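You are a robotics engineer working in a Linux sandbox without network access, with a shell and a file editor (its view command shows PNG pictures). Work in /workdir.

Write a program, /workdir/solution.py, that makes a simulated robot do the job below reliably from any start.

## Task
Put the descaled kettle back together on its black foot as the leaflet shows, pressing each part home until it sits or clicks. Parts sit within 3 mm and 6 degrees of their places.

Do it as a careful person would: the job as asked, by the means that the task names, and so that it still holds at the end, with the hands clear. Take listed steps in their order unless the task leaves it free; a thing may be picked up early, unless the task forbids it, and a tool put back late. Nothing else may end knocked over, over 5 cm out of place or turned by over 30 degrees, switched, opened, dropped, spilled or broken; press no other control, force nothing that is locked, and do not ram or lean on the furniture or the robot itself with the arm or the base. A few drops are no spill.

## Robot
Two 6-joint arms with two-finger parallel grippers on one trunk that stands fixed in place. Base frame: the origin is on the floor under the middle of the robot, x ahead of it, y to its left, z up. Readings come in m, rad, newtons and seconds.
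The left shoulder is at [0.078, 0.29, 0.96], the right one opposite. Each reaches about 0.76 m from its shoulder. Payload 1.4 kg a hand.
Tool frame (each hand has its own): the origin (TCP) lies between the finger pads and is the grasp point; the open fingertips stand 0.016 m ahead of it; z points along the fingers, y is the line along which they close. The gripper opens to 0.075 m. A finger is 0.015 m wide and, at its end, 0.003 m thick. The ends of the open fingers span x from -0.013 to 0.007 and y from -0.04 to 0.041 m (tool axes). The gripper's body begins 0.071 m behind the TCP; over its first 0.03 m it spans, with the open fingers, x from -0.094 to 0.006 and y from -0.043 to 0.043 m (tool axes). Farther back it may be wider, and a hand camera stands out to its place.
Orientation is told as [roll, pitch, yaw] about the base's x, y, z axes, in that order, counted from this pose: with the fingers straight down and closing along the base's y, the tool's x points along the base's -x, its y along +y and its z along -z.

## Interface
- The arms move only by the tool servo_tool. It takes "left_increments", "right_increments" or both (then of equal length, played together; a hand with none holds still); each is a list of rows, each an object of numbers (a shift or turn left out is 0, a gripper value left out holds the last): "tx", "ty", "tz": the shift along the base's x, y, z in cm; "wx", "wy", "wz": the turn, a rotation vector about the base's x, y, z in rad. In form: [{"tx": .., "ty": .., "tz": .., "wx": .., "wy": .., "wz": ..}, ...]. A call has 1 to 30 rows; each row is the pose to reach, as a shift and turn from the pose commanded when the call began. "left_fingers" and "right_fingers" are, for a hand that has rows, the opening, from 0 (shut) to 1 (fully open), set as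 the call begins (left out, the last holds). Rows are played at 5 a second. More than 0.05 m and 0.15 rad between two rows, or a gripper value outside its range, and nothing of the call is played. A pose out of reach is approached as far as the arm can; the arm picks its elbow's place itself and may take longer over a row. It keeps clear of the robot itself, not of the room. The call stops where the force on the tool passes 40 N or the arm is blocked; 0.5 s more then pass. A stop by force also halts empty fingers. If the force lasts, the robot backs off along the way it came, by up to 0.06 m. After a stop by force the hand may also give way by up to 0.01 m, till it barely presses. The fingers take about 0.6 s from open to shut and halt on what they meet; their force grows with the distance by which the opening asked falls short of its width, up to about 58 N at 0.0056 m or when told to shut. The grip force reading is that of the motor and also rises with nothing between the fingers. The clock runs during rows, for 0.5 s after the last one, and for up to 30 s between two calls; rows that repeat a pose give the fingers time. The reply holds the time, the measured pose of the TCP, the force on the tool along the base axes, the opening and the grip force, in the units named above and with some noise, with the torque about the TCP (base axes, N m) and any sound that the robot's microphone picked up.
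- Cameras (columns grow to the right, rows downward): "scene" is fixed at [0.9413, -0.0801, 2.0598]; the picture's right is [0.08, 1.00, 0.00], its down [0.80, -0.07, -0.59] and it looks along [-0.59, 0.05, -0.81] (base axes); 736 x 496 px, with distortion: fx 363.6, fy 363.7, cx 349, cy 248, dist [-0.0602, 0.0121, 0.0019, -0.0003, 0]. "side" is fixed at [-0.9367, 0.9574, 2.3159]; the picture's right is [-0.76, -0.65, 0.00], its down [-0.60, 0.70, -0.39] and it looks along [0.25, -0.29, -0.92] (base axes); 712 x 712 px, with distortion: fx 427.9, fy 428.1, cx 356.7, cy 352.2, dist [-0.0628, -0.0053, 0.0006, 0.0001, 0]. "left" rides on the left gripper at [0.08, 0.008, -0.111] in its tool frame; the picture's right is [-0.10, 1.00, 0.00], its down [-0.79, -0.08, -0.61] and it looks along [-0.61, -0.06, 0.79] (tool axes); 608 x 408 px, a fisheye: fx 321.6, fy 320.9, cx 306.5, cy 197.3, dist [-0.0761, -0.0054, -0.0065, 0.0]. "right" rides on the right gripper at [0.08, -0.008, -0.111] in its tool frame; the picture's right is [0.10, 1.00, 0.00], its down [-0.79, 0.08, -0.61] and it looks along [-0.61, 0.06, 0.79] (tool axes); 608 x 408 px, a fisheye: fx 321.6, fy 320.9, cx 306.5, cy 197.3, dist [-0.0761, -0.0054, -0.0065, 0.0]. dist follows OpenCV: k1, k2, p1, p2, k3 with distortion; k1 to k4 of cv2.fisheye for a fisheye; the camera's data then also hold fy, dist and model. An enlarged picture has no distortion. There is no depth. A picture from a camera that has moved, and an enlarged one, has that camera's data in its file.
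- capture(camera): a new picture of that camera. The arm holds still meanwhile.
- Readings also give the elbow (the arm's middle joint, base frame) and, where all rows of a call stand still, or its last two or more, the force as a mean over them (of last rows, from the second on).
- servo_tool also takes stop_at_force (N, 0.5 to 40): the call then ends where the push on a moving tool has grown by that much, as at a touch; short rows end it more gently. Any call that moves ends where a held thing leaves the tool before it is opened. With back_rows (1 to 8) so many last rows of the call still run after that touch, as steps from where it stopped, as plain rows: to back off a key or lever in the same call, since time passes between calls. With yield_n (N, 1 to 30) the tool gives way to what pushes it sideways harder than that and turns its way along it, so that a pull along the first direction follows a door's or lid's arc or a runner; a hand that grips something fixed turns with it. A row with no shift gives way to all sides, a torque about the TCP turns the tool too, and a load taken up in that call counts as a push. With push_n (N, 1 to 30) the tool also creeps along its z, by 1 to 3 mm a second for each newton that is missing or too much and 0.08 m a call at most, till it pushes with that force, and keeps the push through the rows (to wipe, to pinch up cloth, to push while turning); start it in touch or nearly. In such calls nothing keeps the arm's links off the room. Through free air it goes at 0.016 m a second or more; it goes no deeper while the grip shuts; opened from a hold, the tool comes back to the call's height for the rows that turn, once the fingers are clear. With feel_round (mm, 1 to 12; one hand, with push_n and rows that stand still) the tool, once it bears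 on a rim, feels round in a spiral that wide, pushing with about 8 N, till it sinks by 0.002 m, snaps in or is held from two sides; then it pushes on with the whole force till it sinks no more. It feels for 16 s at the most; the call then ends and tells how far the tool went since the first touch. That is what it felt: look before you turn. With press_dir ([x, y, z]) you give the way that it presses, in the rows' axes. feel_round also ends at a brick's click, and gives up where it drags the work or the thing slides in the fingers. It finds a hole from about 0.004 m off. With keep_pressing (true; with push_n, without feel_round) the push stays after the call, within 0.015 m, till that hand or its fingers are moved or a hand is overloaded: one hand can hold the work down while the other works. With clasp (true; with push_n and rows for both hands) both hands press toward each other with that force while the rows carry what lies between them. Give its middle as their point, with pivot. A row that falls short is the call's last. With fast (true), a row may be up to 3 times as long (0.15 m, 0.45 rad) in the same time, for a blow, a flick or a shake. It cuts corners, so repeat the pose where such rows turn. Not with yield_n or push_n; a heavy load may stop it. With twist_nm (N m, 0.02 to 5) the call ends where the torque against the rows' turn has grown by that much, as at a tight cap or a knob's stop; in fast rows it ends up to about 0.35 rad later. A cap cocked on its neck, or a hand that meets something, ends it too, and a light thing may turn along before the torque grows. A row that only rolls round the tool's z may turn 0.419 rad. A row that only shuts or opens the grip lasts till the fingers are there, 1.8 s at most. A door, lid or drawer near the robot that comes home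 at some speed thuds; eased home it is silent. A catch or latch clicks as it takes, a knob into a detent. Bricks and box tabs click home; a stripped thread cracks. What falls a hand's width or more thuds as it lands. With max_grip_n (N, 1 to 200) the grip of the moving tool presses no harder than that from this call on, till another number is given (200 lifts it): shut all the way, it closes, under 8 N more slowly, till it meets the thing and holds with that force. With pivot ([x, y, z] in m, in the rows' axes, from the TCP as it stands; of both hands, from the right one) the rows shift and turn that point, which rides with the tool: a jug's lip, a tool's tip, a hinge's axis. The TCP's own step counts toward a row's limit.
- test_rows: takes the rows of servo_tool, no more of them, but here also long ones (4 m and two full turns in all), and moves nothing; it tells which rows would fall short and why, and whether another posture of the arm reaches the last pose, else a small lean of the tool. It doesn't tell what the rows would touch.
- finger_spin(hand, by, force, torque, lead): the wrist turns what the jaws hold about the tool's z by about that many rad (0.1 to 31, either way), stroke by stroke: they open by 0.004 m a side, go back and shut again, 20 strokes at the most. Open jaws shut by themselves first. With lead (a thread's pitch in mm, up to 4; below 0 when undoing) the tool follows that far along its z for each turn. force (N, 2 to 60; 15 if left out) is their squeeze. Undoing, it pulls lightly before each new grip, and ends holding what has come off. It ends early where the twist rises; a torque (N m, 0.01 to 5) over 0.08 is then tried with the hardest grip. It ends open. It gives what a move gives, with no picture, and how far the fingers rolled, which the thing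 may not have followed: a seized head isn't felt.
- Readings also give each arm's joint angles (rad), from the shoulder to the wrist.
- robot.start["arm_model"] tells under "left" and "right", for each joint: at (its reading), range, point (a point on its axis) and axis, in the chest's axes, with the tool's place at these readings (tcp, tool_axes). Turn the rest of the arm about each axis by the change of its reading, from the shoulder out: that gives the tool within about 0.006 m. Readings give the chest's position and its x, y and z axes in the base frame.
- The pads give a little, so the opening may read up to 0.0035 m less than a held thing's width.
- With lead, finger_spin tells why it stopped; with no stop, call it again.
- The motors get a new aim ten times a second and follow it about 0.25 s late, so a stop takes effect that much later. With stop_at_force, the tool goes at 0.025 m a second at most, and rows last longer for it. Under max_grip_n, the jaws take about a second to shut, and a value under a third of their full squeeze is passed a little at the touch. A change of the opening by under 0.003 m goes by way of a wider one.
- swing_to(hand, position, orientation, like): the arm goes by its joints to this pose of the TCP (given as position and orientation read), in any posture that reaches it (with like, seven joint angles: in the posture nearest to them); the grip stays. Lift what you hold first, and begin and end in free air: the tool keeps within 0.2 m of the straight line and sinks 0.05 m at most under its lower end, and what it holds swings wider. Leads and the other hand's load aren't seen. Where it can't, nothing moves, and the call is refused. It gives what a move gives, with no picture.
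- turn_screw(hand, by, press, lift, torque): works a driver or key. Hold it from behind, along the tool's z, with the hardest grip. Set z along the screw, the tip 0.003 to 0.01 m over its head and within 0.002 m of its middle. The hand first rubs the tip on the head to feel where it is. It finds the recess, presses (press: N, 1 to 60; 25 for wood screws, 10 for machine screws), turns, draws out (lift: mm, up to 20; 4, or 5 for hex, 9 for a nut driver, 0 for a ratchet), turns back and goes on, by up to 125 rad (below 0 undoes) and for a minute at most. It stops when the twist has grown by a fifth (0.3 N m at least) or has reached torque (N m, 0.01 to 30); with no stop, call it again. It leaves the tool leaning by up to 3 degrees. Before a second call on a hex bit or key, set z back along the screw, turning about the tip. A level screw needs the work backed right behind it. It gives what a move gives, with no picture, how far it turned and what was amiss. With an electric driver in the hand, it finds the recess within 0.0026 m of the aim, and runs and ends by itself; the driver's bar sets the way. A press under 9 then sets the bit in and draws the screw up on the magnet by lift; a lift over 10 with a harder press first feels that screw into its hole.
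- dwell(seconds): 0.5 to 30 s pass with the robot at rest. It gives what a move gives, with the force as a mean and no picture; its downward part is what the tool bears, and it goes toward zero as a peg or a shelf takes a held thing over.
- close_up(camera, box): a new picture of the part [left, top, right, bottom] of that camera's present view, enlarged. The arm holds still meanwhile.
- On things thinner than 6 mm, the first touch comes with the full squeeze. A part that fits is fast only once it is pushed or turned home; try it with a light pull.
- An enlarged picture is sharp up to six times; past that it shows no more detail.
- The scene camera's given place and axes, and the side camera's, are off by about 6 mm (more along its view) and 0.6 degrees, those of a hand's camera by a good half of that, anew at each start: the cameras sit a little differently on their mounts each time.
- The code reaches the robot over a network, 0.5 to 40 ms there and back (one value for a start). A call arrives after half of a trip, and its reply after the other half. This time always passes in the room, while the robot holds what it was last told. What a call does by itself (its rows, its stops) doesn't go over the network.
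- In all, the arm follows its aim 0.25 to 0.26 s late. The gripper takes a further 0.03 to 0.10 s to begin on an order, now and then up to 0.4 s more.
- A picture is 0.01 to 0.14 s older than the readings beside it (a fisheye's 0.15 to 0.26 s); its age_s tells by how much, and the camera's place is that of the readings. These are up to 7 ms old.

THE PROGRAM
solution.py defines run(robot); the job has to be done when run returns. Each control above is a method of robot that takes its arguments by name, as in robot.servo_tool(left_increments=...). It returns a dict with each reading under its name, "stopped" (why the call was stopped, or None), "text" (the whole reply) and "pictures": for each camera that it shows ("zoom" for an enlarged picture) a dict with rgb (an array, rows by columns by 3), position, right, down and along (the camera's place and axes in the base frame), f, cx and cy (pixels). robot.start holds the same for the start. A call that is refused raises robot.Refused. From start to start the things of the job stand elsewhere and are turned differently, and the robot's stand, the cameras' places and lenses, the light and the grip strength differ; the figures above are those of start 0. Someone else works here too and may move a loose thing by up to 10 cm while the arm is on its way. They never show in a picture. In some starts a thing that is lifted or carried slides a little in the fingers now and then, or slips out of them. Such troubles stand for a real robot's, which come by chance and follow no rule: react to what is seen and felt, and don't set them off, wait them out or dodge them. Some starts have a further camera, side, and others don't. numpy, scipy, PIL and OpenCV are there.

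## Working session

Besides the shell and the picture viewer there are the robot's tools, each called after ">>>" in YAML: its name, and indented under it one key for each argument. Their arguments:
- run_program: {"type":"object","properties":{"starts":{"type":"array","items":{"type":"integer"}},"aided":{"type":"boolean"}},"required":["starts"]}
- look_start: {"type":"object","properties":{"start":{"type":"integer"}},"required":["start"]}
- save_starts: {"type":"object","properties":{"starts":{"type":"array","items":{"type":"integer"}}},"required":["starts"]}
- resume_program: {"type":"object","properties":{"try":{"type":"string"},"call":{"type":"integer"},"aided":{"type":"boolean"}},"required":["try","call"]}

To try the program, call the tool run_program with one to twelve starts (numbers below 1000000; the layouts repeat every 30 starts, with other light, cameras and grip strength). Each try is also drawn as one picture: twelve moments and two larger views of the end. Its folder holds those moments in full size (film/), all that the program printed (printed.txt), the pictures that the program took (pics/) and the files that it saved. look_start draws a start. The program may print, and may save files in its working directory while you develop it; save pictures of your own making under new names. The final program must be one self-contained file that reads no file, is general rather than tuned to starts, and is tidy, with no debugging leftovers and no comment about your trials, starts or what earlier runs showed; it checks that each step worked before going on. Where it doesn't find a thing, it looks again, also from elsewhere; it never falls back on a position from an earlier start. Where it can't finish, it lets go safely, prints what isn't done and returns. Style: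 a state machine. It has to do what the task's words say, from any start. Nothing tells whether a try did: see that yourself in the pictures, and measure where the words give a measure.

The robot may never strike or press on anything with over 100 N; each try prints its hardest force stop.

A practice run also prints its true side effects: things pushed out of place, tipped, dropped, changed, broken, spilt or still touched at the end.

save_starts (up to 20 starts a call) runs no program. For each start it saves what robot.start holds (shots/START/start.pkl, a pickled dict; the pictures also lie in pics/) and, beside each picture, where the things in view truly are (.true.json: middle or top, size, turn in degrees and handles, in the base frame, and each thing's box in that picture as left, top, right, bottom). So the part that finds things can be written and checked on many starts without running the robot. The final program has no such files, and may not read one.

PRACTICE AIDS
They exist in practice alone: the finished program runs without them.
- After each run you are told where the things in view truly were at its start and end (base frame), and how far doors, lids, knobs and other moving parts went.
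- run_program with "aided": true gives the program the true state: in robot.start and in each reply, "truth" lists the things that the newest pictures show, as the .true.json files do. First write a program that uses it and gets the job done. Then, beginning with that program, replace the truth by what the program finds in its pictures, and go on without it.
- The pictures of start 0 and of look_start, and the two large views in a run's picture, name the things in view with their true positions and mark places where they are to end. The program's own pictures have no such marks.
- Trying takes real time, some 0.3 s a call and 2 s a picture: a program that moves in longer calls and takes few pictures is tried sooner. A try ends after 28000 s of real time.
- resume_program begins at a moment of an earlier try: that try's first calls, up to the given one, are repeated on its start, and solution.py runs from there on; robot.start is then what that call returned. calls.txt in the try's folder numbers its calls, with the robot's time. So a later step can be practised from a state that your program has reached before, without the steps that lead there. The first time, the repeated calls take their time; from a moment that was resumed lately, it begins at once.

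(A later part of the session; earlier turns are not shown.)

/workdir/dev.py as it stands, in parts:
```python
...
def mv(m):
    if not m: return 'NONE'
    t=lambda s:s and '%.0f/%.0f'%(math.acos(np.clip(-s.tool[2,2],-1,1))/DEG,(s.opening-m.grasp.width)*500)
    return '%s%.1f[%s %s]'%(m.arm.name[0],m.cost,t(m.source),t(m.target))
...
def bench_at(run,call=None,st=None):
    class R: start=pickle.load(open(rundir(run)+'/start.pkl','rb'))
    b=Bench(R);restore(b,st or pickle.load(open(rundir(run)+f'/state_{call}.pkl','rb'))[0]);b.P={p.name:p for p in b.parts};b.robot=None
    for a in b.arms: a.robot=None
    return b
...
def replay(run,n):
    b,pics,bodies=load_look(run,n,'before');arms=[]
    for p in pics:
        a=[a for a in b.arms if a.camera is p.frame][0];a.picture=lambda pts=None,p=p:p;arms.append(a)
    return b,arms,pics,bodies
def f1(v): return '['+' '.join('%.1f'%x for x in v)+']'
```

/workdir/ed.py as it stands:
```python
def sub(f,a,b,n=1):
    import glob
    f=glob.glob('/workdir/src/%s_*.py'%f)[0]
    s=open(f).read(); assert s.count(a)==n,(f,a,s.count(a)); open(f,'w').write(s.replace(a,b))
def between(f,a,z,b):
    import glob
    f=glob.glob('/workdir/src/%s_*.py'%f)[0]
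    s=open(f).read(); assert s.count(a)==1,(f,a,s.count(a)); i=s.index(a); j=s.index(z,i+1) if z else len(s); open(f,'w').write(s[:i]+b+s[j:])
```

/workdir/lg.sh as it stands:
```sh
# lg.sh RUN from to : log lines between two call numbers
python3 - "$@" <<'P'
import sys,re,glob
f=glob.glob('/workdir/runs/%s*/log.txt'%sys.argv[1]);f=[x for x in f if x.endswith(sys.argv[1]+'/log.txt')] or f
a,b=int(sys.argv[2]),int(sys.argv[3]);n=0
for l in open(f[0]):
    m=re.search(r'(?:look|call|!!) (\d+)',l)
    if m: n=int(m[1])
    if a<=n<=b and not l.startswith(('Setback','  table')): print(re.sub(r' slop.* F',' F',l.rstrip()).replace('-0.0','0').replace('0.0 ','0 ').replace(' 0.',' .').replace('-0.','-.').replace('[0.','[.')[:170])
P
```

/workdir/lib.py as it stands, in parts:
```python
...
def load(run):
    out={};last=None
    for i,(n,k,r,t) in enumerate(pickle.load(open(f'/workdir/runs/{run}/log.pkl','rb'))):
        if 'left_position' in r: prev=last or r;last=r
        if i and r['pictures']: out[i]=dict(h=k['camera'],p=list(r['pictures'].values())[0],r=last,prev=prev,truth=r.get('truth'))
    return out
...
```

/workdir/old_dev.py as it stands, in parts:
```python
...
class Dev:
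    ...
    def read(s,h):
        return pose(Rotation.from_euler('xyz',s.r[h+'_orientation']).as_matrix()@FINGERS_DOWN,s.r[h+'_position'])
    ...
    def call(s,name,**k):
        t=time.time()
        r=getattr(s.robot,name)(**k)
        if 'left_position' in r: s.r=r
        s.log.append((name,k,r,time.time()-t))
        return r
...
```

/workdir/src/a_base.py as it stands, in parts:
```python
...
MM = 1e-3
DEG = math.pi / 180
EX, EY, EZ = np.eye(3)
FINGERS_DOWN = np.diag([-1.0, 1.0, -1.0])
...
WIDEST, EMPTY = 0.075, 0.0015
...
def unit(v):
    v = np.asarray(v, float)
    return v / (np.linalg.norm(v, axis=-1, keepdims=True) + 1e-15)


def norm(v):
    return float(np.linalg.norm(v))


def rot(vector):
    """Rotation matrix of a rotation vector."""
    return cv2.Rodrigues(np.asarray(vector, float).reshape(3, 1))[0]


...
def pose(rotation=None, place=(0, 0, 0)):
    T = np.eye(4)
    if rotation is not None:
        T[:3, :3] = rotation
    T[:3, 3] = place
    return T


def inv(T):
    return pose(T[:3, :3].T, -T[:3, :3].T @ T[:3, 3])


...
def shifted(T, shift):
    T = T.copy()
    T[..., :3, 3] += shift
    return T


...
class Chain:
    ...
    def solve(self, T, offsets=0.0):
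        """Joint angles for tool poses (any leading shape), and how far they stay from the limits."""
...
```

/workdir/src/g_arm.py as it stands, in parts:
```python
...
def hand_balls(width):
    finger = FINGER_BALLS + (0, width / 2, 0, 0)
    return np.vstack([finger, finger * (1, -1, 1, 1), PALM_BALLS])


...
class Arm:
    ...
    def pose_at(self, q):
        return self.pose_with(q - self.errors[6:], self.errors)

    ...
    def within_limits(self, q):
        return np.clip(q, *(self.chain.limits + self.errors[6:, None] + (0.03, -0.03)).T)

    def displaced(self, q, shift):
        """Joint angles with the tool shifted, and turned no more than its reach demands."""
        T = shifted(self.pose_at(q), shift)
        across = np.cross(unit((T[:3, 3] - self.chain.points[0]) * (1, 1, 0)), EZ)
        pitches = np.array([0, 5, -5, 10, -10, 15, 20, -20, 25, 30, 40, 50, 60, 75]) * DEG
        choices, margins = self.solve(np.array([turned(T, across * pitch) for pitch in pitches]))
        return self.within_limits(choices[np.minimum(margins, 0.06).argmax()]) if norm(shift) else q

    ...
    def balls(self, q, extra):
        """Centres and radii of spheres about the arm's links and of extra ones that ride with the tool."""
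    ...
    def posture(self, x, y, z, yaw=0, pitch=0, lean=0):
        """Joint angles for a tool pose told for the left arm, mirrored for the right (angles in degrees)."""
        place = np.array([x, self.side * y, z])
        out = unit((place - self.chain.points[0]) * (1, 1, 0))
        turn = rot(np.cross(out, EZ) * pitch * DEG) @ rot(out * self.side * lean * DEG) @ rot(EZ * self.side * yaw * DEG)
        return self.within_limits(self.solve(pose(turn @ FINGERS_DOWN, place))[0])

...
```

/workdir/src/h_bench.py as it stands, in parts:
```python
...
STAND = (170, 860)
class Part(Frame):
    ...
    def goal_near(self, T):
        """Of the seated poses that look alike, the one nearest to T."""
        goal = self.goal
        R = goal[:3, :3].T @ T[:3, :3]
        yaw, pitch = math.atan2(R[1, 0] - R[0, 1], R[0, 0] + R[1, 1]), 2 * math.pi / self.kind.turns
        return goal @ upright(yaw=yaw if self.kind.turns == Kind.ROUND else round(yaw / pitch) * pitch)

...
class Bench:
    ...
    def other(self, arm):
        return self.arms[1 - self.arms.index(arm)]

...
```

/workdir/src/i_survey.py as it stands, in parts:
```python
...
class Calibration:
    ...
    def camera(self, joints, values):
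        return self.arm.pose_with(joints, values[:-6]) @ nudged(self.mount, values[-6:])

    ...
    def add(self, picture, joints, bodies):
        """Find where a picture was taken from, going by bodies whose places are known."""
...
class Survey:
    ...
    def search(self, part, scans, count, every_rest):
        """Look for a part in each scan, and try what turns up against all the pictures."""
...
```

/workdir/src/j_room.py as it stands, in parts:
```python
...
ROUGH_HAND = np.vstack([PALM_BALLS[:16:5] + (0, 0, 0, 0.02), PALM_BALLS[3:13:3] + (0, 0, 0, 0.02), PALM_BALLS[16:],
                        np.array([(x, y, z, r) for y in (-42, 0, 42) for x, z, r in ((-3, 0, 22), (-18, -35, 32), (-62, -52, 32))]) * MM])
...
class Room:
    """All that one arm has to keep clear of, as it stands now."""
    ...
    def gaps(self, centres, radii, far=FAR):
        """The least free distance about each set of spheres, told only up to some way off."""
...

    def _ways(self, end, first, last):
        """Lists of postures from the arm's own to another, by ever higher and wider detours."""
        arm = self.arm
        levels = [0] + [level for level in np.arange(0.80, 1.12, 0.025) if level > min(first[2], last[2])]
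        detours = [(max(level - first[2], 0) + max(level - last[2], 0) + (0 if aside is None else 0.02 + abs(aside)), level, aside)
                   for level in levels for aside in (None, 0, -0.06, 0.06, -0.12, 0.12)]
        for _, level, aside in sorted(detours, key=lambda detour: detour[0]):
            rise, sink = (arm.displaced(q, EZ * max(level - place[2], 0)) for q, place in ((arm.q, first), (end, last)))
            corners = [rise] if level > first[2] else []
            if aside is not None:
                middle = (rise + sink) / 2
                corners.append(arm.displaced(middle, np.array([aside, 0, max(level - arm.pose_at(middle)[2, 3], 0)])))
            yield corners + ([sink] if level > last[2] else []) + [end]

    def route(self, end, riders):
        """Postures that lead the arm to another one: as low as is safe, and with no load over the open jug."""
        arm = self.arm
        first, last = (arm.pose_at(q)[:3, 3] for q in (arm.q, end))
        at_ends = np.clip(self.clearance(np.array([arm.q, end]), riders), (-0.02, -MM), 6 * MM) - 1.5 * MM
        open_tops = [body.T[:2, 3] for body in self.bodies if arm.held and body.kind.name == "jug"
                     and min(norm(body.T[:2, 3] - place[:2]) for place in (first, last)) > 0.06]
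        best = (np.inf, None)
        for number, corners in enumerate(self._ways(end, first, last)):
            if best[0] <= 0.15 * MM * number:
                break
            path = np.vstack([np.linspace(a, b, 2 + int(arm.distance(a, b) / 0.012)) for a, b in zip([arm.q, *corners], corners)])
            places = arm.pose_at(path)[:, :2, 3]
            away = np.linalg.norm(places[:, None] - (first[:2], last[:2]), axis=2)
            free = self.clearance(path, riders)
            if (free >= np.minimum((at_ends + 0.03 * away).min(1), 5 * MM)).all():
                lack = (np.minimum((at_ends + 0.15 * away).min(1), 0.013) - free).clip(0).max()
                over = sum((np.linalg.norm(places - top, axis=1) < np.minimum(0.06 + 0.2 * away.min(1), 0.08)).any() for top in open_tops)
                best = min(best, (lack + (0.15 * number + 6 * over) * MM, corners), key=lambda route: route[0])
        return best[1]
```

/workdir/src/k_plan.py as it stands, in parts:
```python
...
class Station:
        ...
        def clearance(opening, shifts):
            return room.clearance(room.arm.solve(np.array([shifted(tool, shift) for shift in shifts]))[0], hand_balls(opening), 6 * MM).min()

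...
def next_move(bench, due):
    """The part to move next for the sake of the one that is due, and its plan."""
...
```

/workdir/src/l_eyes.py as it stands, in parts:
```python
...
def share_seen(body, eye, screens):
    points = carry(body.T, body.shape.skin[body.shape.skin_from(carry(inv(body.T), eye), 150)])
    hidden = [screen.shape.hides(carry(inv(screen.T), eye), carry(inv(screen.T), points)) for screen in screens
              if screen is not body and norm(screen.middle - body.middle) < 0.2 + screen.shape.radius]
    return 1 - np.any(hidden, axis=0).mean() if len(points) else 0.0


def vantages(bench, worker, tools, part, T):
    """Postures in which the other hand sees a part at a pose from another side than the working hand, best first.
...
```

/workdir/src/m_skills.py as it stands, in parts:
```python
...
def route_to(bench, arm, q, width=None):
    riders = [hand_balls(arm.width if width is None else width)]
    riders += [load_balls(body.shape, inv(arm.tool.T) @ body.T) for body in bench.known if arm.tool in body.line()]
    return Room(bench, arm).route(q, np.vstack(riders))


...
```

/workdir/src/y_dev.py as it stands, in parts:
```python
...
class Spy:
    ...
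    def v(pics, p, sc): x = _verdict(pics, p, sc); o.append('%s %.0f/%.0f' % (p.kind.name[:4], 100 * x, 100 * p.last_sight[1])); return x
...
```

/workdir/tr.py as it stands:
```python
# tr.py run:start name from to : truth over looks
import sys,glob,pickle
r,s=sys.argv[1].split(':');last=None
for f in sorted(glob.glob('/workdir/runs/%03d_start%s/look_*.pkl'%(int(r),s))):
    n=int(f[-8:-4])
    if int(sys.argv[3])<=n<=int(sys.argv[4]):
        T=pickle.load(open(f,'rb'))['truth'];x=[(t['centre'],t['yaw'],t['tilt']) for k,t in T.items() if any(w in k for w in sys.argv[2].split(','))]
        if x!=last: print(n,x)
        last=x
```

View /tmp/a.png

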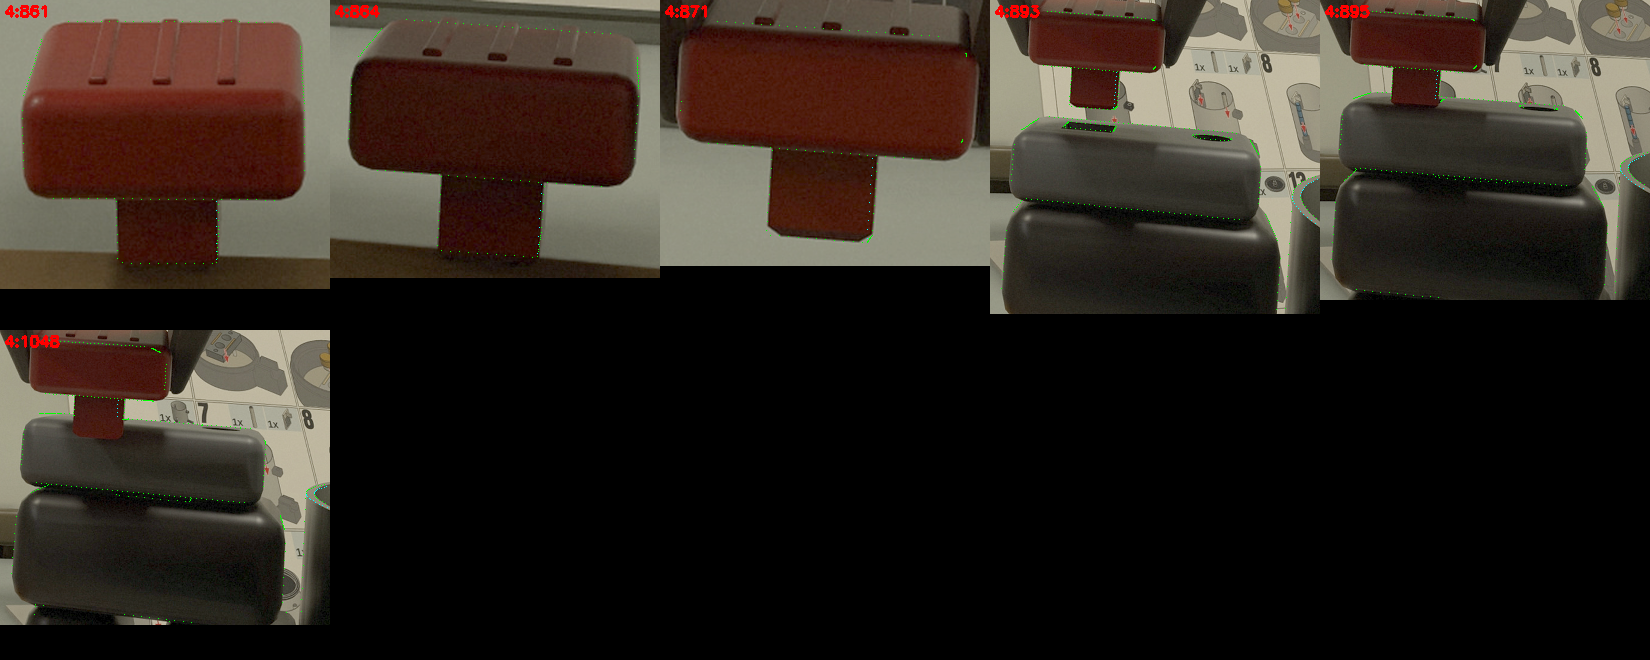

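```bash
cd /workdir && cat > st.py <<'E'
# st.py run : per-step stats
import sys,re,glob
for f in sorted(glob.glob('/workdir/runs/%03d_start*/log.txt'%int(sys.argv[1])),key=lambda f:int(f.split('start')[1].split('/')[0])):
    cur=None;S={};state=''
    for l in open(f):
        m=re.match(r'== (\w+) (.*?)  call (\d+)  t (\d+)',l)
        if m:
            state=m[1];t=int(m[4])
            if m[2]!=cur:
                if cur is not None: S[cur]['t']+=t-t0
                cur=m[2];t0=t;S.setdefault(cur,dict(t=0,h='',m=0,e=0,p=0,s=''))
            if state=='PUT_IN': first=True
        elif cur is not None:
            s=S[cur]
            if ' pinch ' in l: s['m']+=1
            if state=='PUT_IN' and 'look' in l and first: first=False;s['h']+='' if l.split('slop')[1].count('[')==2 else '!'
            if state=='PUT_IN' and 'bear 0' in l: s['e']+=1
            if state=='PRESS' and 'bear' in l: s['p']+=1
            if 'heard' in l: s['s']+=''.join(w[0].upper() for w in re.findall('snap|pop|thud',l))
    print(f.split('start')[1].split('/')[0],' '.join('%s:%d%s%s%s%s%s'%((k.split() or ['insp'])[0 if 'switch' in k else -1][:3],s['t'],'m%d'%s['m'] if s['m']>1 else '','e%d'%(s['e']-1) if s['e']>2 else '','p%d'%s['p'] if s['p'] else '',s['h'],s['s']) for k,s in S.items()))
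E
python3 st.py 23; sh lg.sh 023_start7 1140 1200
```

```text
0 foo:96m2 blo:74 the:87S the:88S pla:135e2 rin:82e2 jug:76m2S pip:96e2 fil:164m2p1 gau:68 han:155e6S swi:0
1 foo:162m3 blo:81 the:68S the:70S pla:83 rin:77 jug:0p11
2 foo:187m3 blo:65 the:146m5S the:84S pla:69 rin:66 jug:87S pip:95e2 fil:94p1 gau:181e5 han:215m2e6S swi:0
3 foo:156m3 blo:67 the:81S the:82S pla:79 rin:78 jug:69S pip:223e6 fil:174m2e2p1PS gau:61 han:0e3SP
4 foo:130m4 blo:58 the:86S the:83S pla:99e2 rin:60 jug:63S pip:91 fil:149e3p1 gau:71 han:415m6e7S swi:128p4SP cap:0m5e16!!!!TTT
5 foo:95m2 blo:69 the:61S the:95m2p1S pla:56 rin:71 jug:69S pip:103 fil:183p1 gau:66 han:372m3e16S swi:0
6 foo:201m3 blo:111m2 the:101S the:274m5p1S pla:67 rin:76 jug:156e5S pip:118e3 fil:316m4e3p1 gau:93 han:120e2S swi:0
7 foo:105m3 blo:81m2 the:123e2p1S the:71S pla:86e2 rin:75 jug:166m3e2S pip:86e2 fil:137e2p1 gau:120e2 han:375m5e6S swi:141p4SP cap:130p4SPSPS len:126p4SSPP lid:93p3S kno:0p2SP
8 foo:86m2 blo:74 the:96p1S the:85p1S pla:76 rin:83 jug:59S pip:172m2e3p1 fil:127e3p1 gau:75 han:0m16
9 foo:139m3 blo:70 the:67S the:83m2S pla:68 rin:63 jug:124p2SPS pip:70 fil:92p1 gau:75 han:193e8S swi:0
  look 1140 g0/3 .51 held d [-.2 .3 -1.0] [-.1 .1 -.1] F -2.4
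== PUT_IN knob  call 1140  t 2036 cpu 259
  look 1146 g2/3 .53 .62 .43 .19 held d [.5 0 -2.3] [0 -2.3 -.2] MISS [-.1 .1 26.8] [1.0 2.1 .0] F -2.2
  look 1146 g2/11 .53 .62 .43 .19 held d [.5 0 -2.3] [0 -2.3 -.2] MISS [-.1 .1 26.8] [1.0 2.1 .0] F -2.2
  look 1151 g0/3 .50 .62 .42 .02 held d [.2 0 .0] [0 .3 .1] MISS [.2 0 17.3] [0 -.1 .0] F .0
  bear 0: Fz .7 short [0 -.3 -.7]
  look 1154 g0/3 .46 .61 .45 .02 held d [0 0 -.1] [0 .1 .0] MISS [0 -.1 6.6] [-.3 0 0] F .7
   [1155] heard: snap, pop
  bear 3: Fz 3.5 short [-.3 -.2 .3]
  bear 6: Fz 6.0 short [-1.0 .2 .0]
  bear 0: Fz 1.8 short [0 -.5 2.2]
== PRESS knob  call 1159  t 2081 cpu 266
  look 1161 g0/4 .53 .60 .42 .02 free d [0 0 -2.3] [.2 -.4 4.4] MISS [0 0 -.1] [.2 .4 0] F -2.7
  look 1163 g0/4 .53 .73 .04 .03 free d [.3 .1 -1.1] [.2 1.1 0] MISS [-.2 .1 -1.2] [-.8 0 0] F 1.8
  look 1163 g0/5 .53 .73 .04 .03 free d [.3 .1 -1.1] [.2 1.1 0] MISS [-.2 .1 -1.2] [-.8 0 0] F 1.8
  bear 8: Fz 12.7 short [-.7 -.1 -2.9]
  look 1167 g0/4 .52 .72 .04 .03 free d [.1 .1 -.6] [.3 .7 -.1] MISS [-.3 .1 -1.8] [-1.5 -.3 .0] F -2.6
  bear 12: Fz 19.7 short [-3.1 -.7 -2.2]
TIME
```

```bash
cd /workdir && sh lg.sh 023_start7 880 1135 | grep -v "g[0-9]*/5\|g[0-9]*/11" | sed 's/ \(held\|free\) d .*MISS/ /' | grep -v " d \[" | cut -c1-120
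```

```text
  look 880 g0/4 .70 .77 .43  [-1.7 .3 -.6] [1.1 .2 0] F -2.1
== CHOOSE switch block  call 880  t 1519 cpu 205
switch block r2.0[27/7 28/4] pinch [ .   .  16.5] pad [ 2.5  .  12. ] from [ .35 -.41  .74] to [.43 .06 .89] rise 21 cal
  grip 23.1 force 31
== PUT_IN switch block  call 898  t 1560 cpu 208
  look 904 g0/3 .77 .72 .76 .25  [-2.7 -.6 17.8] [.4 .8 .1] F .1
  look 913 g0/3 .75 .72 .73 .34  [0 -.3 12.0] [.3 .1 .1] F -1.7
  bear 0: Fz 1.4 short [-.3 -.3 1.7]
  look 916 g0/3 .79 .76 .69 .31  [-.2 0 3.6] [.3 .4 .1] F 1.4
   [917] heard: snap, pop
  bear 3: Fz 6.4 short [.1 .2 -1.0]
  bear 6: Fz 6.0 short [-.5 -.1 -.7]
  bear 0: Fz -1.7 short [-.5 .3 .2]
== PRESS switch block  call 921  t 1609 cpu 212
  look 923 g0/4 .85 .77 .74 .30  [-.2 .3 .1] [-.1 .6 -.4] F -.6
  look 926 g0/2 .74 .03  [-.3 .4 -.5] [.4 .2 -1.0] F .7
  bear 7: Fz 9.2 short [-.9 -1.7 -2.4]
  look 930 g0/4 .91 .64 .50 .30  [.2 1.6 .7] [-.4 1.7 -.8] F -2.5
  bear 8: Fz 10.6 short [-1.3 -1.3 1.1]
  look 936 g0/4 .90 .61 .51 .31  [.1 1.6 .8] [-.6 1.7 -.7] F -2.4
  bear 12: Fz 15.6 short [-1.6 -.1 1.0]
  look 941 g0/4 .89 .62 .51 .30  [0 1.6 .9] [-.8 1.7 -.9] F -1.7
  bear 17: Fz 22.0 short [-3.9 -.7 -.5]
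  look 945 g0/4 .91 .61 .52 .32  [0 1.6 1.0] [-.8 1.7 -.9] F -2.7
== CHOOSE rocker cap  call 946  t 1660 cpu 218
rocker cap r1.7[24/7 26/4] pinch [ .   .  14.3] pad [ .  . 11.] from [ .4  -.44  .75] to [.43 .07 .91] rise 17 call 948
  grip 18.0 force 32
== PUT_IN rocker cap  call 962  t 1687 cpu 219
  look 968 g2/3 .83 .85 .68 .37  [-.5 -1.0 23.0] [1.1 .1 -1.3] F -1.8
  look 974 g0/3 .84 .80 .73 .38  [-.6 .1 9.5] [-.2 .4 .1] F -1.7
  bear 0: Fz 2.0 short [.6 -.6 2.0]
  look 977 g0/3 .77 .65 .76 .40  [0 -.4 2.0] [-.3 0 1.2] F 2.0
  bear 3: Fz 3.3 short [.2 -.4 .5]
  bear 6: Fz 6.1 short [.5 .1 -1.1]
  bear 0: Fz -1.8 short [.7 .7 1.7]
== PRESS rocker cap  call 982  t 1728 cpu 225
  look 984 g0/4 .99 .86 .74 .48  [.1 .5 1.1] [.2 .7 1.3] F -1.1
  look 987 g1/2 .76 .03  [.1 0 .7] [-.1 -.1 -.2] F -.3
  bear 7: Fz 10 short [-.9 -3.2 -2.6]
  look 993 g0/4 1.00 .86 .34 .29  [0 .5 1.1] [.2 1.7 1.1] F -1.5
   [1000] heard: snap
  bear 8: Fz 11.2 short [-1.2 -.7 -.3]
  look 1002 g0/4 .99 .85 .39 .28  [-.4 .5 .2] [.3 2.7 .0] F -3.7
   [1004] heard: pop, snap
  bear 12: Fz 14.9 short [-1.7 -.5 .1]
  look 1006 g0/4 1.00 .83 .41 .29  [-.7 .7 .5] [.5 3.1 -.1] F -1.9
   [1010] heard: pop
  bear 17: Fz 24.4 short [-3.1 -.7 -1.6]
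   [1011] heard: snap
  look 1012 g0/4 1.00 .84 .41 .29  [-.7 .7 .5] [.4 3.3 -.1] F -2.1
== CHOOSE pilot lens  call 1013  t 1790 cpu 230
pilot lens r1.7[26/7 27/4] pinch [ .   .  14.3] pad [ .  . 11.] from [ .5  -.31  .75] to [.43 .05 .91] rise 15 call 1015
  grip 10.7 force 28
== PUT_IN pilot lens  call 1027  t 1815 cpu 232
  look 1032 g2/3 .62 .85 .54 .45  [-4.9 -6.0 18.8] [4.5 -2.8 .0] F -.6
  look 1040 g0/3 .47 .70 .57 .42  [-.3 .3 12.0] [.1 .2 .0] F -.2
   [1041] heard: snap
  bear 0: Fz .6 short [.5 .5 1.7]
  look 1043 g0/3 .42 .64 .61 .37  [.5 .8 1.5] [.6 -.8 .0] F .6
  bear 3: Fz 1.6 short [-.3 0 -.7]
  bear 6: Fz 7.8 short [-.1 0 -1.0]
  bear 0: Fz 1.0 short [.4 .6 1.9]
== PRESS pilot lens  call 1048  t 1861 cpu 239
  look 1050 g0/4 .79 .68 .61 .60  [-.2 .5 .3] [1.3 -.7 .0] F -.9
  look 1053 g0/2 .74 .03  [0 .1 -.3] [.1 0 .1] F 1.7
  bear 7: Fz 7.7 short [1.0 -2.8 -2.6]
  look 1058 g0/4 .74 .77 .45 .35  [.7 -.7 -.5] [-.6 -1.1 0] F -.3
   [1060] heard: snap, pop
  bear 8: Fz 7.6 short [-1.8 -.5 -.1]
  look 1062 g0/4 .75 .77 .46 .35  [-.2 0 -.9] [-.7 .1 .0] F -2.6
   [1068] heard: pop
  bear 12: Fz 13.2 short [-.7 -.3 -.3]
  look 1070 g0/4 .59 .77 .48 .35  [-.7 .3 -.4] [-.6 .8 .0] F -2.7
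  bear 17: Fz 20.1 short [-1.8 .2 -1.8]
  look 1075 g3/4 .74 .72 .52 .35  [-.3 .1 -.7] [-.6 .3 .0] F -2.1
== CHOOSE lid  call 1076  t 1916 cpu 244
lid r2.0[32/7 33/4] pinch [ .  . 23.] pad [ 2.5  .  12. ] from [ .62 -.52  .74] to [ .4  02  .9 ] rise 20 call 1078
  grip 12.8 force 36
== PUT_IN lid  call 1089  t 1940 cpu 246
  look 1094 g0/3 .60 .55 .46  [-.3 .7 24.7] [0 .2 .0] F .5
  look 1100 g0/3 .60 .75 .45  [-.2 .4 11.2] [.7 -.6 0] F -.2
  bear 0: Fz 1.6 short [-.1 -.4 .2]
  look 1103 g0/3 .62 .76 .44  [.2 -.2 1.1] [.1 -.1 0] F 1.6
  bear 3: Fz 4.2 short [.1 .2 .5]
  bear 6: Fz 6.8 short [-.3 -.1 -.3]
  bear 0: Fz .1 short [.3 .4 1.3]
== PRESS lid  call 1108  t 1980 cpu 252
  look 1110 g0/4 .63 .77 .43  [.2 .1 1.1] [.1 0 0] F -1.0
  look 1112 g0/4 .76 .30 .04  [-.1 -.8 -.4] [.5 -.2 .0] F -2.4
   [1114] heard: snap
  bear 8: Fz 9.5 short [.3 -1.4 -1.3]
  look 1116 g0/4 .78 .30 .04  [-.3 -.8 -1.3] [.5 -.3 .0] F -2.6
  bear 12: Fz 10.5 short [-1.2 -1.2 -1.9]
  look 1120 g0/4 .77 .31 .04  [-.3 -.6 -1.8] [.4 -.3 .0] F -2.8
  bear 17: Fz 21.0 short [-1.6 -1.6 -2.7]
  look 1124 g0/4 .77 .30 .04  [-.3 -.6 -1.9] [.4 -.3 .0] F -1.9
== CHOOSE knob  call 1124  t 2009 cpu 257
knob r0.8[0/7 0/4] pinch [ .  . 13.] pad [-1.  .  7.] from [ .36 -.15  .74] to [ .4  02  .91] rise 26 call 1126
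  grip 30.8 force 32
```

```bash
cd /workdir && python3 - <<'E'
import pickle,glob,re
T=pickle.load(open('runs/023_start7/look_1167.pkl','rb'))['truth']
print({k for t in T.values() for k in t})
for f in sorted(glob.glob('runs/0[12]*/log.txt')):
    if '023_start7' in f: continue
    cur='';o=[];L=open(f).read().split('\n')
    for i,l in enumerate(L):
        m=re.match(r'== (\w+) (.*?)  call',l)
        if m: cur=m[1][:3]+':'+(m[2].split() or [''])[-1]
        m=re.search(r'\[(\d+)\].*heard: (.*)',l)
        if m and ('snap' in l or 'pop' in l) and not ('thermo' in cur and 'pop' not in l):
            b=re.match(r'  bear (\d+): Fz (\S+)',L[i+1]);o.append('%s@%s[%s] %s'%(cur,m[1],b and b[1]+'/'+b[2],m[2].replace(' ','')))
    if o: print(f[5:-8],'; '.join(o))
E
python3 tr.py 23:7 switch,handle,jug 880 1170 | cut -c1-150
```

```text
{'centre', 'size', 'yaw', 'name', 'foot_top_z', 'tilt'}
019_start0 PUT:jug@350[2/3.8] snap
020_start0 PUT:jug@217[2/4.2] snap; PUT:handle@269[2/1.9] snap; PRE:handle@287[16/15.5] pop; PRE:block@361[10/8.8] snap
020_start1 PUT:jug@446[2/4.2] snap
020_start2 PRE:jug@129[10/14.9] snap
020_start3 PUT:jug@174[2/2.1] snap; PUT:handle@246[2/4.8] snap; PRE:handle@262[16/19.1] pop; PUT:block@318[2/0.7] snap; PUT:lid@397[2/1.8] snap; PUT:lid@400[None] snap; PRE:knob@451[10/11.2] snap
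020_start4 PUT:jug@145[2/3.0] snap; PUT:handle@225[2/4.3] snap; PRE:handle@237[10/10.7] pop; PRE:block@292[10/12.4] snap; PRE:cap@387[16/14.7] snap,pop; PRE:cap@393[24/25.8] pop; PRE:cap@394[None] snap
020_start5 PRE:jug@136[10/12.6] snap; PUT:lid@390[None] snap; PUT:knob@457[2/4.2] snap
020_start6 PUT:jug@166[2/4.0] snap
020_start9 PUT:jug@142[2/3.2] snap; PRE:handle@244[10/12.5] snap,pop; PRE:block@322[10/9.8] snap; PRE:cap@371[16/14.6] snap,pop; PUT:lens@399[2/1.9] snap; PRE:lens@408[10/9.1] snap; PRE:lens@414[16/17.0] pop,snap,pop
023_start0 PUT:jug@383[3/4.0] snap; PUT:handle@668[3/4.9] snap
023_start2 PUT:jug@383[3/4.8] snap; PUT:handle@748[3/4.8] snap
023_start3 PUT:jug@363[6/7.7] snap; PUT:filter@587[None] pop; PUT:filter@609[None] snap; PUT:handle@749[3/4.3] snap; PUT:handle@750[0/-3.5] pop
023_start4 PUT:jug@377[3/1.3] snap; PUT:handle@784[3/2.7] snap; PUT:block@826[3/6.2] snap,pop
023_start5 PUT:jug@333[3/4.5] snap; PUT:handle@791[3/4.4] snap
023_start6 PUT:jug@565[3/3.8] snap; PUT:handle@942[3/4.2] snap
023_start8 PUT:jug@350[3/6.7] snap
023_start9 PUT:jug@354[3/7.3] snap; PRE:jug@365[None] pop; PRE:jug@371[8/14.3] snap; PUT:handle@633[3/4.6] snap
880 [([0.408, -0.003, 0.84], 66.0, 0), ([0.422, 0.056, 0.841], 66.0, 0), ([0.338, -0.404, 0.75], -112.0, 0)]
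898 [([0.408, -0.003, 0.84], 66.0, 0), ([0.422, 0.056, 0.841], 66.0, 0), ([0.343, -0.406, 0.777], -112.0, 1)]
904 [([0.408, -0.003, 0.84], 66.0, 0), ([0.422, 0.056, 0.841], 66.0, 0), ([0.421, 0.057, 0.919], 65.0, 1)]
913 [([0.408, -0.003, 0.84], 66.0, 0), ([0.422, 0.056, 0.841], 66.0, 0), ([0.423, 0.057, 0.913], 65.0, 0)]
916 [([0.408, -0.003, 0.84], 66.0, 0), ([0.422, 0.056, 0.841], 66.0, 0), ([0.423, 0.057, 0.905], 65.0, 0)]
923 [([0.408, -0.003, 0.84], 66.0, 0), ([0.422, 0.056, 0.841], 66.0, 0), ([0.423, 0.058, 0.902], 65.0, 0)]
936 [([0.408, -0.003, 0.84], 66.0, 0), ([0.422, 0.056, 0.841], 68.0, 0), ([0.423, 0.058, 0.902], 67.0, 0)]
941 [([0.408, -0.003, 0.84], 66.0, 0), ([0.422, 0.056, 0.841], 69.0, 0), ([0.423, 0.059, 0.902], 69.0, 0)]
945 [([0.408, -0.003, 0.84], 66.0, 0), ([0.422, 0.056, 0.841], 70.0, 1), ([0.423, 0.059, 0.902], 69.0, 1)]
977 [([0.408, -0.003, 0.84], 66.0, 0), ([0.422, 0.056, 0.841], 69.0, 0), ([0.423, 0.059, 0.902], 68.0, 0)]
984 [([0.408, -0.003, 0.84], 66.0, 0), ([0.422, 0.056, 0.841], 68.0, 1), ([0.423, 0.059, 0.902], 67.0, 1)]
1006 [([0.408, -0.003, 0.84], 66.0, 0), ([0.422, 0.056, 0.841], 68.0, 0), ([0.423, 0.058, 0.902], 68.0, 0)]
1075 [([0.408, -0.003, 0.84], 66.0, 0), ([0.422, 0.056, 0.841], 67.0, 0), ([0.423, 0.058, 0.902], 68.0, 0)]
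```

```bash
cd /workdir && cat > /tmp/e.py <<'E'
from ed import *
between('j', '    def _ways(self', '        open_tops =', '''    def _ways(self, start, end, first, last):
        """Lists of postures from one to another, by ever higher and wider detours."""
        arm = self.arm
        levels = [0] + [level for level in np.arange(0.80, 1.12, 0.025) if level > min(first[2], last[2])]
        detours = [(max(level - first[2], 0) + max(level - last[2], 0) + (0 if aside is None else 0.02 + abs(aside)), level, aside)
                   for level in levels for aside in (None, 0, -0.06, 0.06, -0.12, 0.12)]
        for _, level, aside in sorted(detours, key=lambda detour: detour[0]):
            rise, sink = (arm.displaced(q, EZ * max(level - place[2], 0)) for q, place in ((start, first), (end, last)))
            corners = [rise] if level > first[2] else []
            if aside is not None:
                middle = (rise + sink) / 2
                corners.append(arm.displaced(middle, np.array([aside, 0, max(level - arm.pose_at(middle)[2, 3], 0)])))
            yield corners + ([sink] if level > last[2] else []) + [end]

    def _passage(self, start, end, riders):
        """Postures that lead from one to another: as low as is safe, and with no load over the open jug."""
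        arm = self.arm
        first, last = (arm.pose_at(q)[:3, 3] for q in (start, end))
        at_ends = np.clip(self.clearance(np.array([start, end]), riders), (-0.02, -MM), 6 * MM) - 1.5 * MM
''')
sub('j', 'self._ways(end, first, last)', 'self._ways(start, end, first, last)')
sub('j', 'zip([arm.q, *corners], corners)', 'zip([start, *corners], corners)')
sub('j', '''        return best[1]
''', '''        return best[1]

    def _way_out(self, q, riders):
        """Postures that lead by short straight steps from a tight place to where there is more room."""
        arm, corners = self.arm, [q]
        ways = [unit(np.array(way, float)) for way in itertools.product((-1, 0, 1), (-1, 0, 1), (0, 1)) if any(way)]
        for _ in range(4):
            T, here = arm.pose_at(corners[-1]), self.clearance(corners[-1], riders, 0.04)
            joints, margins = arm.solve(np.array([[shifted(T, way * step * MM) for step in (5, 10, 15, 20)] for way in [-T[:3, 2]] + ways]))
            free = np.where(margins > 0.03, self.clearance(joints, riders, 0.04), -1)
            gains = np.where(free.min(1) > min(here - MM, 5 * MM), free[:, -1] - here, 0)
            if gains.max() > MM:
                corners.append(joints[gains.argmax(), -1])
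        return corners

    def route(self, end, riders):
        """Postures that lead the arm to another one; failing a plain way, out of tight places first, and then by a high stop."""
        arm = self.arm
        passage = self._passage(arm.q, end, riders)
        if passage or self.clearance(end, riders) < -2.5 * MM:
            return passage
        leaving, arriving = (self._way_out(q, riders) for q in (arm.q, end))
        passage = self._passage(leaving[-1], arriving[-1], riders)
        for stop in [arm.posture(x, y, 1.06, 0, 30) for x in (0.3, 0.42) for y in (0.3, 0.15, 0, -0.15)]:
            halves = passage or [self._passage(a, b, riders) for a, b in ((leaving[-1], stop), (stop, arriving[-1]))]
            passage = passage or all(halves) and halves[0] + halves[1]
        return leaving[1:] + passage + arriving[-2::-1] if passage else None
''')
E
PYTHONPATH=. python3 /tmp/e.py; cat ed.py; cat >> dev.py <<'E'
def why(room,q,riders,far=.05):
    centres, radii = room.arm.balls(q, riders)
    large = np.flatnonzero((radii > 0.012) | (np.arange(len(radii)) % 6 == 0))
    apart = np.linalg.norm(centres[..., large, None, :] - room.centres, axis=-1) - room.radii - radii[large, None]
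    apart[..., large >= len(riders), room.movers:] = far
    i,j=np.unravel_index(apart.argmin(),apart.shape)
    slab = np.linalg.norm(np.maximum(centres[..., ::2] - np.multiply(STAND, MM), 0), axis=-1) - radii - 0.01
    return 'gap %.1f apart %.1f (own %d/%d other %d/%d) slab %.1f'%(room.gaps(centres,radii,far)/MM,apart.min()/MM,large[i],len(riders),j,room.movers,slab.min()/MM)
E
cat > /tmp/a.py <<'E'
exec(open('/workdir/dev.py').read())
for s,c in ((0,677),(2,757),(3,756),(5,800),(6,952),(9,642),(8,632)):
    b=bench_at('023_start%d'%s,c);a=b.arms[1];end=a.parked;w=None
    if s==8:
        b=bench_at('023_start8',636);a=b.arms[1]
        p,plan=next_move(b,b.due);print(mv(plan.move));st=plan.move.source;end=a.within_limits(a.solve(shifted(st.tool,st.way_off))[0]);w=st.opening;print(why(Room(b,a),end,hand_balls(w)))
    t=time.time();r=route_to(b,a,end,w);print(s,'%.1fs'%(time.time()-t),r and ' '.join(f1(a.pose_at(q)[:3,3]*100) for q in [a.q]+r))
E
python3 /tmp/a.py
```

```text
def sub(f,a,b,n=1):
    import glob
    f=glob.glob('/workdir/src/%s_*.py'%f)[0]
    s=open(f).read(); assert s.count(a)==n,(f,a,s.count(a)); open(f,'w').write(s.replace(a,b))
def between(f,a,z,b):
    import glob
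    f=glob.glob('/workdir/src/%s_*.py'%f)[0]
    s=open(f).read(); assert s.count(a)==1,(f,a,s.count(a)); i=s.index(a); j=s.index(z,i+1) if z else len(s); open(f,'w').write(s[:i]+b+s[j:])
0 1.7s [40.2 8.0 84.6] [39.0 9.2 85.7] [39.0 10.6 87.1] [39.0 12.0 88.6] [37.8 10.9 89.7] [37.8 10.9 90.0] [20.0 -36.0 108.0]
2 1.7s [40.2 8.7 83.9] [39.1 9.8 85.0] [39.1 11.2 86.4] [39.1 11.2 92.5] [20.0 -36.0 108.0]
3 1.8s [40.0 8.2 84.0] [40.0 9.6 85.4] [40.0 11.0 86.8] [40.0 11.1 92.5] [20.0 -36.0 108.0]
5 1.8s [41.3 4.8 84.3] [39.9 6.2 84.3] [39.9 8.2 84.3] [39.9 8.2 90.0] [20.0 -36.0 108.0]
6 1.7s [38.7 7.6 84.1] [38.7 9.5 84.1] [38.7 11.0 85.5] [38.7 11.0 87.5] [37.3 10.9 88.9] [37.3 10.9 92.5] [20.0 -36.0 108.0]
9 1.8s [38.7 8.3 84.1] [38.7 10.3 84.1] [38.7 11.7 85.5] [38.7 11.7 92.5] [20.0 -36.0 108.0]
r2.2[36/7 52/4]
gap 7.6 apart 50.0 (own 148/148 other 33/33) slab 80.2
8 1.4s [19.9 -36.0 108.0] [35.8 18.4 85.0] [35.8 18.4 82.7] [36.9 17.2 81.6] [38.1 16.1 80.4] [39.3 14.9 79.3]
```

```bash
cd /workdir && cat > /tmp/a.py <<'E'
exec(open('/workdir/dev.py').read())
b,arms,pics,bodies=replay('023_start4',875)
arm=arms[0];part=bodies[0];helper=b.other(arm);print(helper.tool.T[:3,3],arm.tool.T)
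g=part.goal_near(part.T)@inv(part.local)
tools=[shifted(g,EZ*.009),arm.tool.T,g,shifted(g,-g[:3,2]*.03)]
_c=Room.clearance;log=[]
def c(r,q,*a):
    if q.ndim==1 and len(log)<4000: log.append((helper.pose_at(q)[:3,3],why(r,q,ROUGH_HAND)))
    return _c(r,q,*a)
Room.clearance=c
V=list(vantages(b,arm,tools,part,tools[0]@part.local));print(len(V),len(log))
for l in log[:6]: print(l)
Room.clearance=_c
for q in V[:8]: print(helper.pose_at(q)[:3,3], Room(b,helper)._passage(helper.q,q,hand_balls(.075)) is not None, route_to(b,helper,q,WIDEST) is not None)
print(why(Room(b,helper),helper.q,hand_balls(.075)))
E
python3 /tmp/a.py
```

```text
[0.2  0.36 1.08] [[-0.53  0.36  0.77  0.4 ]
 [ 0.2   0.93 -0.29  0.07]
 [-0.82 -0.   -0.57  0.95]
 [ 0.    0.    0.    1.  ]]
0 275
(array([0.42, 0.14, 0.97]), 'gap 47.6 apart -57.0 (own 18/25 other 103/132) slab 112.3')
(array([0.39, 0.14, 0.97]), 'gap 46.7 apart -85.2 (own 18/25 other 65/132) slab 119.3')
(array([0.4 , 0.15, 0.96]), 'gap 50.0 apart -57.9 (own 4/25 other 65/132) slab 119.4')
(array([0.42, 0.14, 0.97]), 'gap 48.3 apart -56.2 (own 16/25 other 56/132) slab 104.8')
(array([0.37, 0.14, 0.96]), 'gap 50.0 apart -94.1 (own 4/25 other 131/132) slab 114.2')
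(array([0.38, 0.18, 0.98]), 'gap 50.0 apart -45.0 (own 18/25 other 65/132) slab 119.4')
gap 50.0 apart 50.0 (own 148/148 other 33/33) slab 90.2
```

```bash
cd /workdir && cat > /tmp/e.py <<'E'
from ed import *
between('l', '    settings = list(itertools.product((0.22', None, '''    views, likings = [], []
    for distance, roll, dip, aside in itertools.product((0.22, 0.27, 0.32, 0.38), (0, -45, 45, -90, 90), (66, 76), (0, -18, 18, -34, 34)):
        turn = rot(EX * roll * DEG) @ rot(EZ * aside * DEG) @ rot(-EY * dip * DEG) @ FINGERS_DOWN
        views.append(pose(turn, -EX * distance) @ pose(None, -helper.camera.local[:3, 3]))
        likings.append((1 - abs(roll) / 570 - abs(aside) / 200 - (dip - 66) / 100) / math.sqrt(distance))
    choices = []
    for azimuth, (elevation, liking) in itertools.product(np.arange(0, 360, 20) * DEG, ((12, 0.7), (27, 1), (42, 1), (57, 0.9))):
        aim = rot(EZ * azimuth) @ rot(EY * elevation * DEG)
        joints, margins = helper.solve(pose(aim, focus) @ np.array(views))
        if margins.max() > 0.1:
            seen = np.prod([0.1 + share_seen(body, focus - 0.27 * aim @ EX, screens) for body in (there, part.host)])
            worths = liking * norm(np.cross(aim @ EX, sight)) * seen * np.array(likings)
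            choices += zip(worths[margins > 0.1], joints[margins > 0.1])
    room = Room(bench, helper, bench.known, worker.solve(np.array(tools))[0])
    postures = np.array([q for _, q in sorted(choices, key=lambda choice: -choice[0])])
    for first in range(0, len(postures), 100):
        batch = postures[first:first + 100]
        yield from batch[room.clearance(batch, ROUGH_HAND, 0.03) > 0.02]
''')
E
PYTHONPATH=. python3 /tmp/e.py; cat > /tmp/a.py <<'E'
exec(open('/workdir/dev.py').read())
import re
for s in (4,7):
  L=open('/workdir/runs/023_start%d/log.txt'%s).read();done=set()
  for name,n in re.findall(r'== PUT_IN (.*?)  call.*\n  look (\d+)',L):
    if name in done: continue
    done.add(name)
    b,arms,pics,bodies=replay('023_start%d'%s,int(n))
    arm=arms[0];part=bodies[0];helper=b.other(arm)
    g=part.goal_near(part.T)@inv(part.local)
    tools=[shifted(g,EZ*(part.kind.approach-.01)),arm.tool.T,g,shifted(g,-g[:3,2]*.03)]
    t=time.time();q=next(vantages(b,arm,tools,part,tools[0]@part.local),None);f=part.T[:3,3]
    def d(e): v=f-e;return 'az %4.0f el %2.0f d %.2f ang %3.0f'%(math.atan2(v[1],v[0])/DEG,-math.asin(unit(v)[2])/DEG,norm(v),math.acos(unit(v)@unit(f-arm.camera.T[:3,3]))/DEG)
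    print(s,name[:10].ljust(10),'%.1fs'%(time.time()-t),d(helper.camera.T[:3,3]),'|',q is not None and d((helper.pose_at(q)@helper.camera.local)[:3,3]))
E
python3 /tmp/a.py
```

```text
4 control bl 0.2s az  -80 el 25 d 0.32 ang  53 | az  -80 el 26 d 0.32 ang  53
4 first ther 0.2s az  -60 el 26 d 0.38 ang  94 | az  -60 el 26 d 0.38 ang  94
4 second the 0.2s az -100 el 41 d 0.38 ang  37 | az -100 el 41 d 0.38 ang  37
4 heating pl 0.3s az   20 el 26 d 0.38 ang  95 | az   20 el 26 d 0.38 ang  95
4 seal ring  0.3s az   60 el 26 d 0.37 ang  99 | az  120 el 26 d 0.32 ang  91
4 jug        0.3s az  102 el 16 d 0.32 ang 104 | az  102 el 16 d 0.32 ang 105
4 steam pipe 0.2s az  -80 el 28 d 0.32 ang 110 | az  -80 el 28 d 0.32 ang 109
4 limescale  0.2s az  -81 el 27 d 0.32 ang 115 | az  -80 el 27 d 0.32 ang 115
4 water gaug 0.2s az  -99 el 29 d 0.32 ang  62 | az  -99 el 29 d 0.32 ang  61
4 handle     0.2s az  -39 el 58 d 0.39 ang  75 | az -140 el 31 d 0.27 ang 124
4 switch blo 0.2s az  -40 el 11 d 0.32 ang 102 | az -100 el 26 d 0.32 ang 120
4 rocker cap 0.2s az  -36 el 23 d 0.46 ang  25 | az -100 el 11 d 0.32 ang  81
7 control bl 0.2s az -100 el 26 d 0.32 ang  68 | az -120 el 26 d 0.38 ang  80
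7 first ther 0.2s az -100 el 41 d 0.32 ang 112 | az -101 el 41 d 0.32 ang 112
7 second the 0.2s az  -80 el 42 d 0.38 ang  35 | az  -80 el 42 d 0.38 ang  35
7 heating pl 0.2s az -101 el 11 d 0.32 ang 118 | az -100 el 11 d 0.32 ang 118
7 seal ring  0.3s az   60 el 26 d 0.37 ang  99 | az  140 el 26 d 0.31 ang  84
7 jug        0.3s az   61 el 15 d 0.37 ang  34 | az  122 el 15 d 0.38 ang  76
7 steam pipe 0.2s az  -80 el 28 d 0.32 ang 108 | az -100 el 28 d 0.33 ang 112
7 limescale  0.2s az  -41 el 28 d 0.32 ang 108 | az  -41 el 28 d 0.32 ang 108
7 water gaug 0.2s az -100 el 14 d 0.32 ang  76 | az  -99 el 14 d 0.32 ang  75
7 handle     0.3s az  -80 el 15 d 0.38 ang  64 | az -120 el 30 d 0.32 ang  58
7 switch blo 0.2s az  -80 el 27 d 0.32 ang 112 | az  -81 el 27 d 0.32 ang 112
7 rocker cap 0.2s az  -80 el 26 d 0.32 ang 115 | az  -80 el 26 d 0.32 ang 114
7 pilot lens 0.2s az  -80 el 26 d 0.32 ang 114 | az -101 el 56 d 0.38 ang  89
7 lid        0.2s az  -59 el 26 d 0.32 ang  85 | az  -60 el 26 d 0.32 ang  85
7 knob       0.2s az  -20 el 26 d 0.38 ang  94 | az  -20 el 27 d 0.38 ang  94
```

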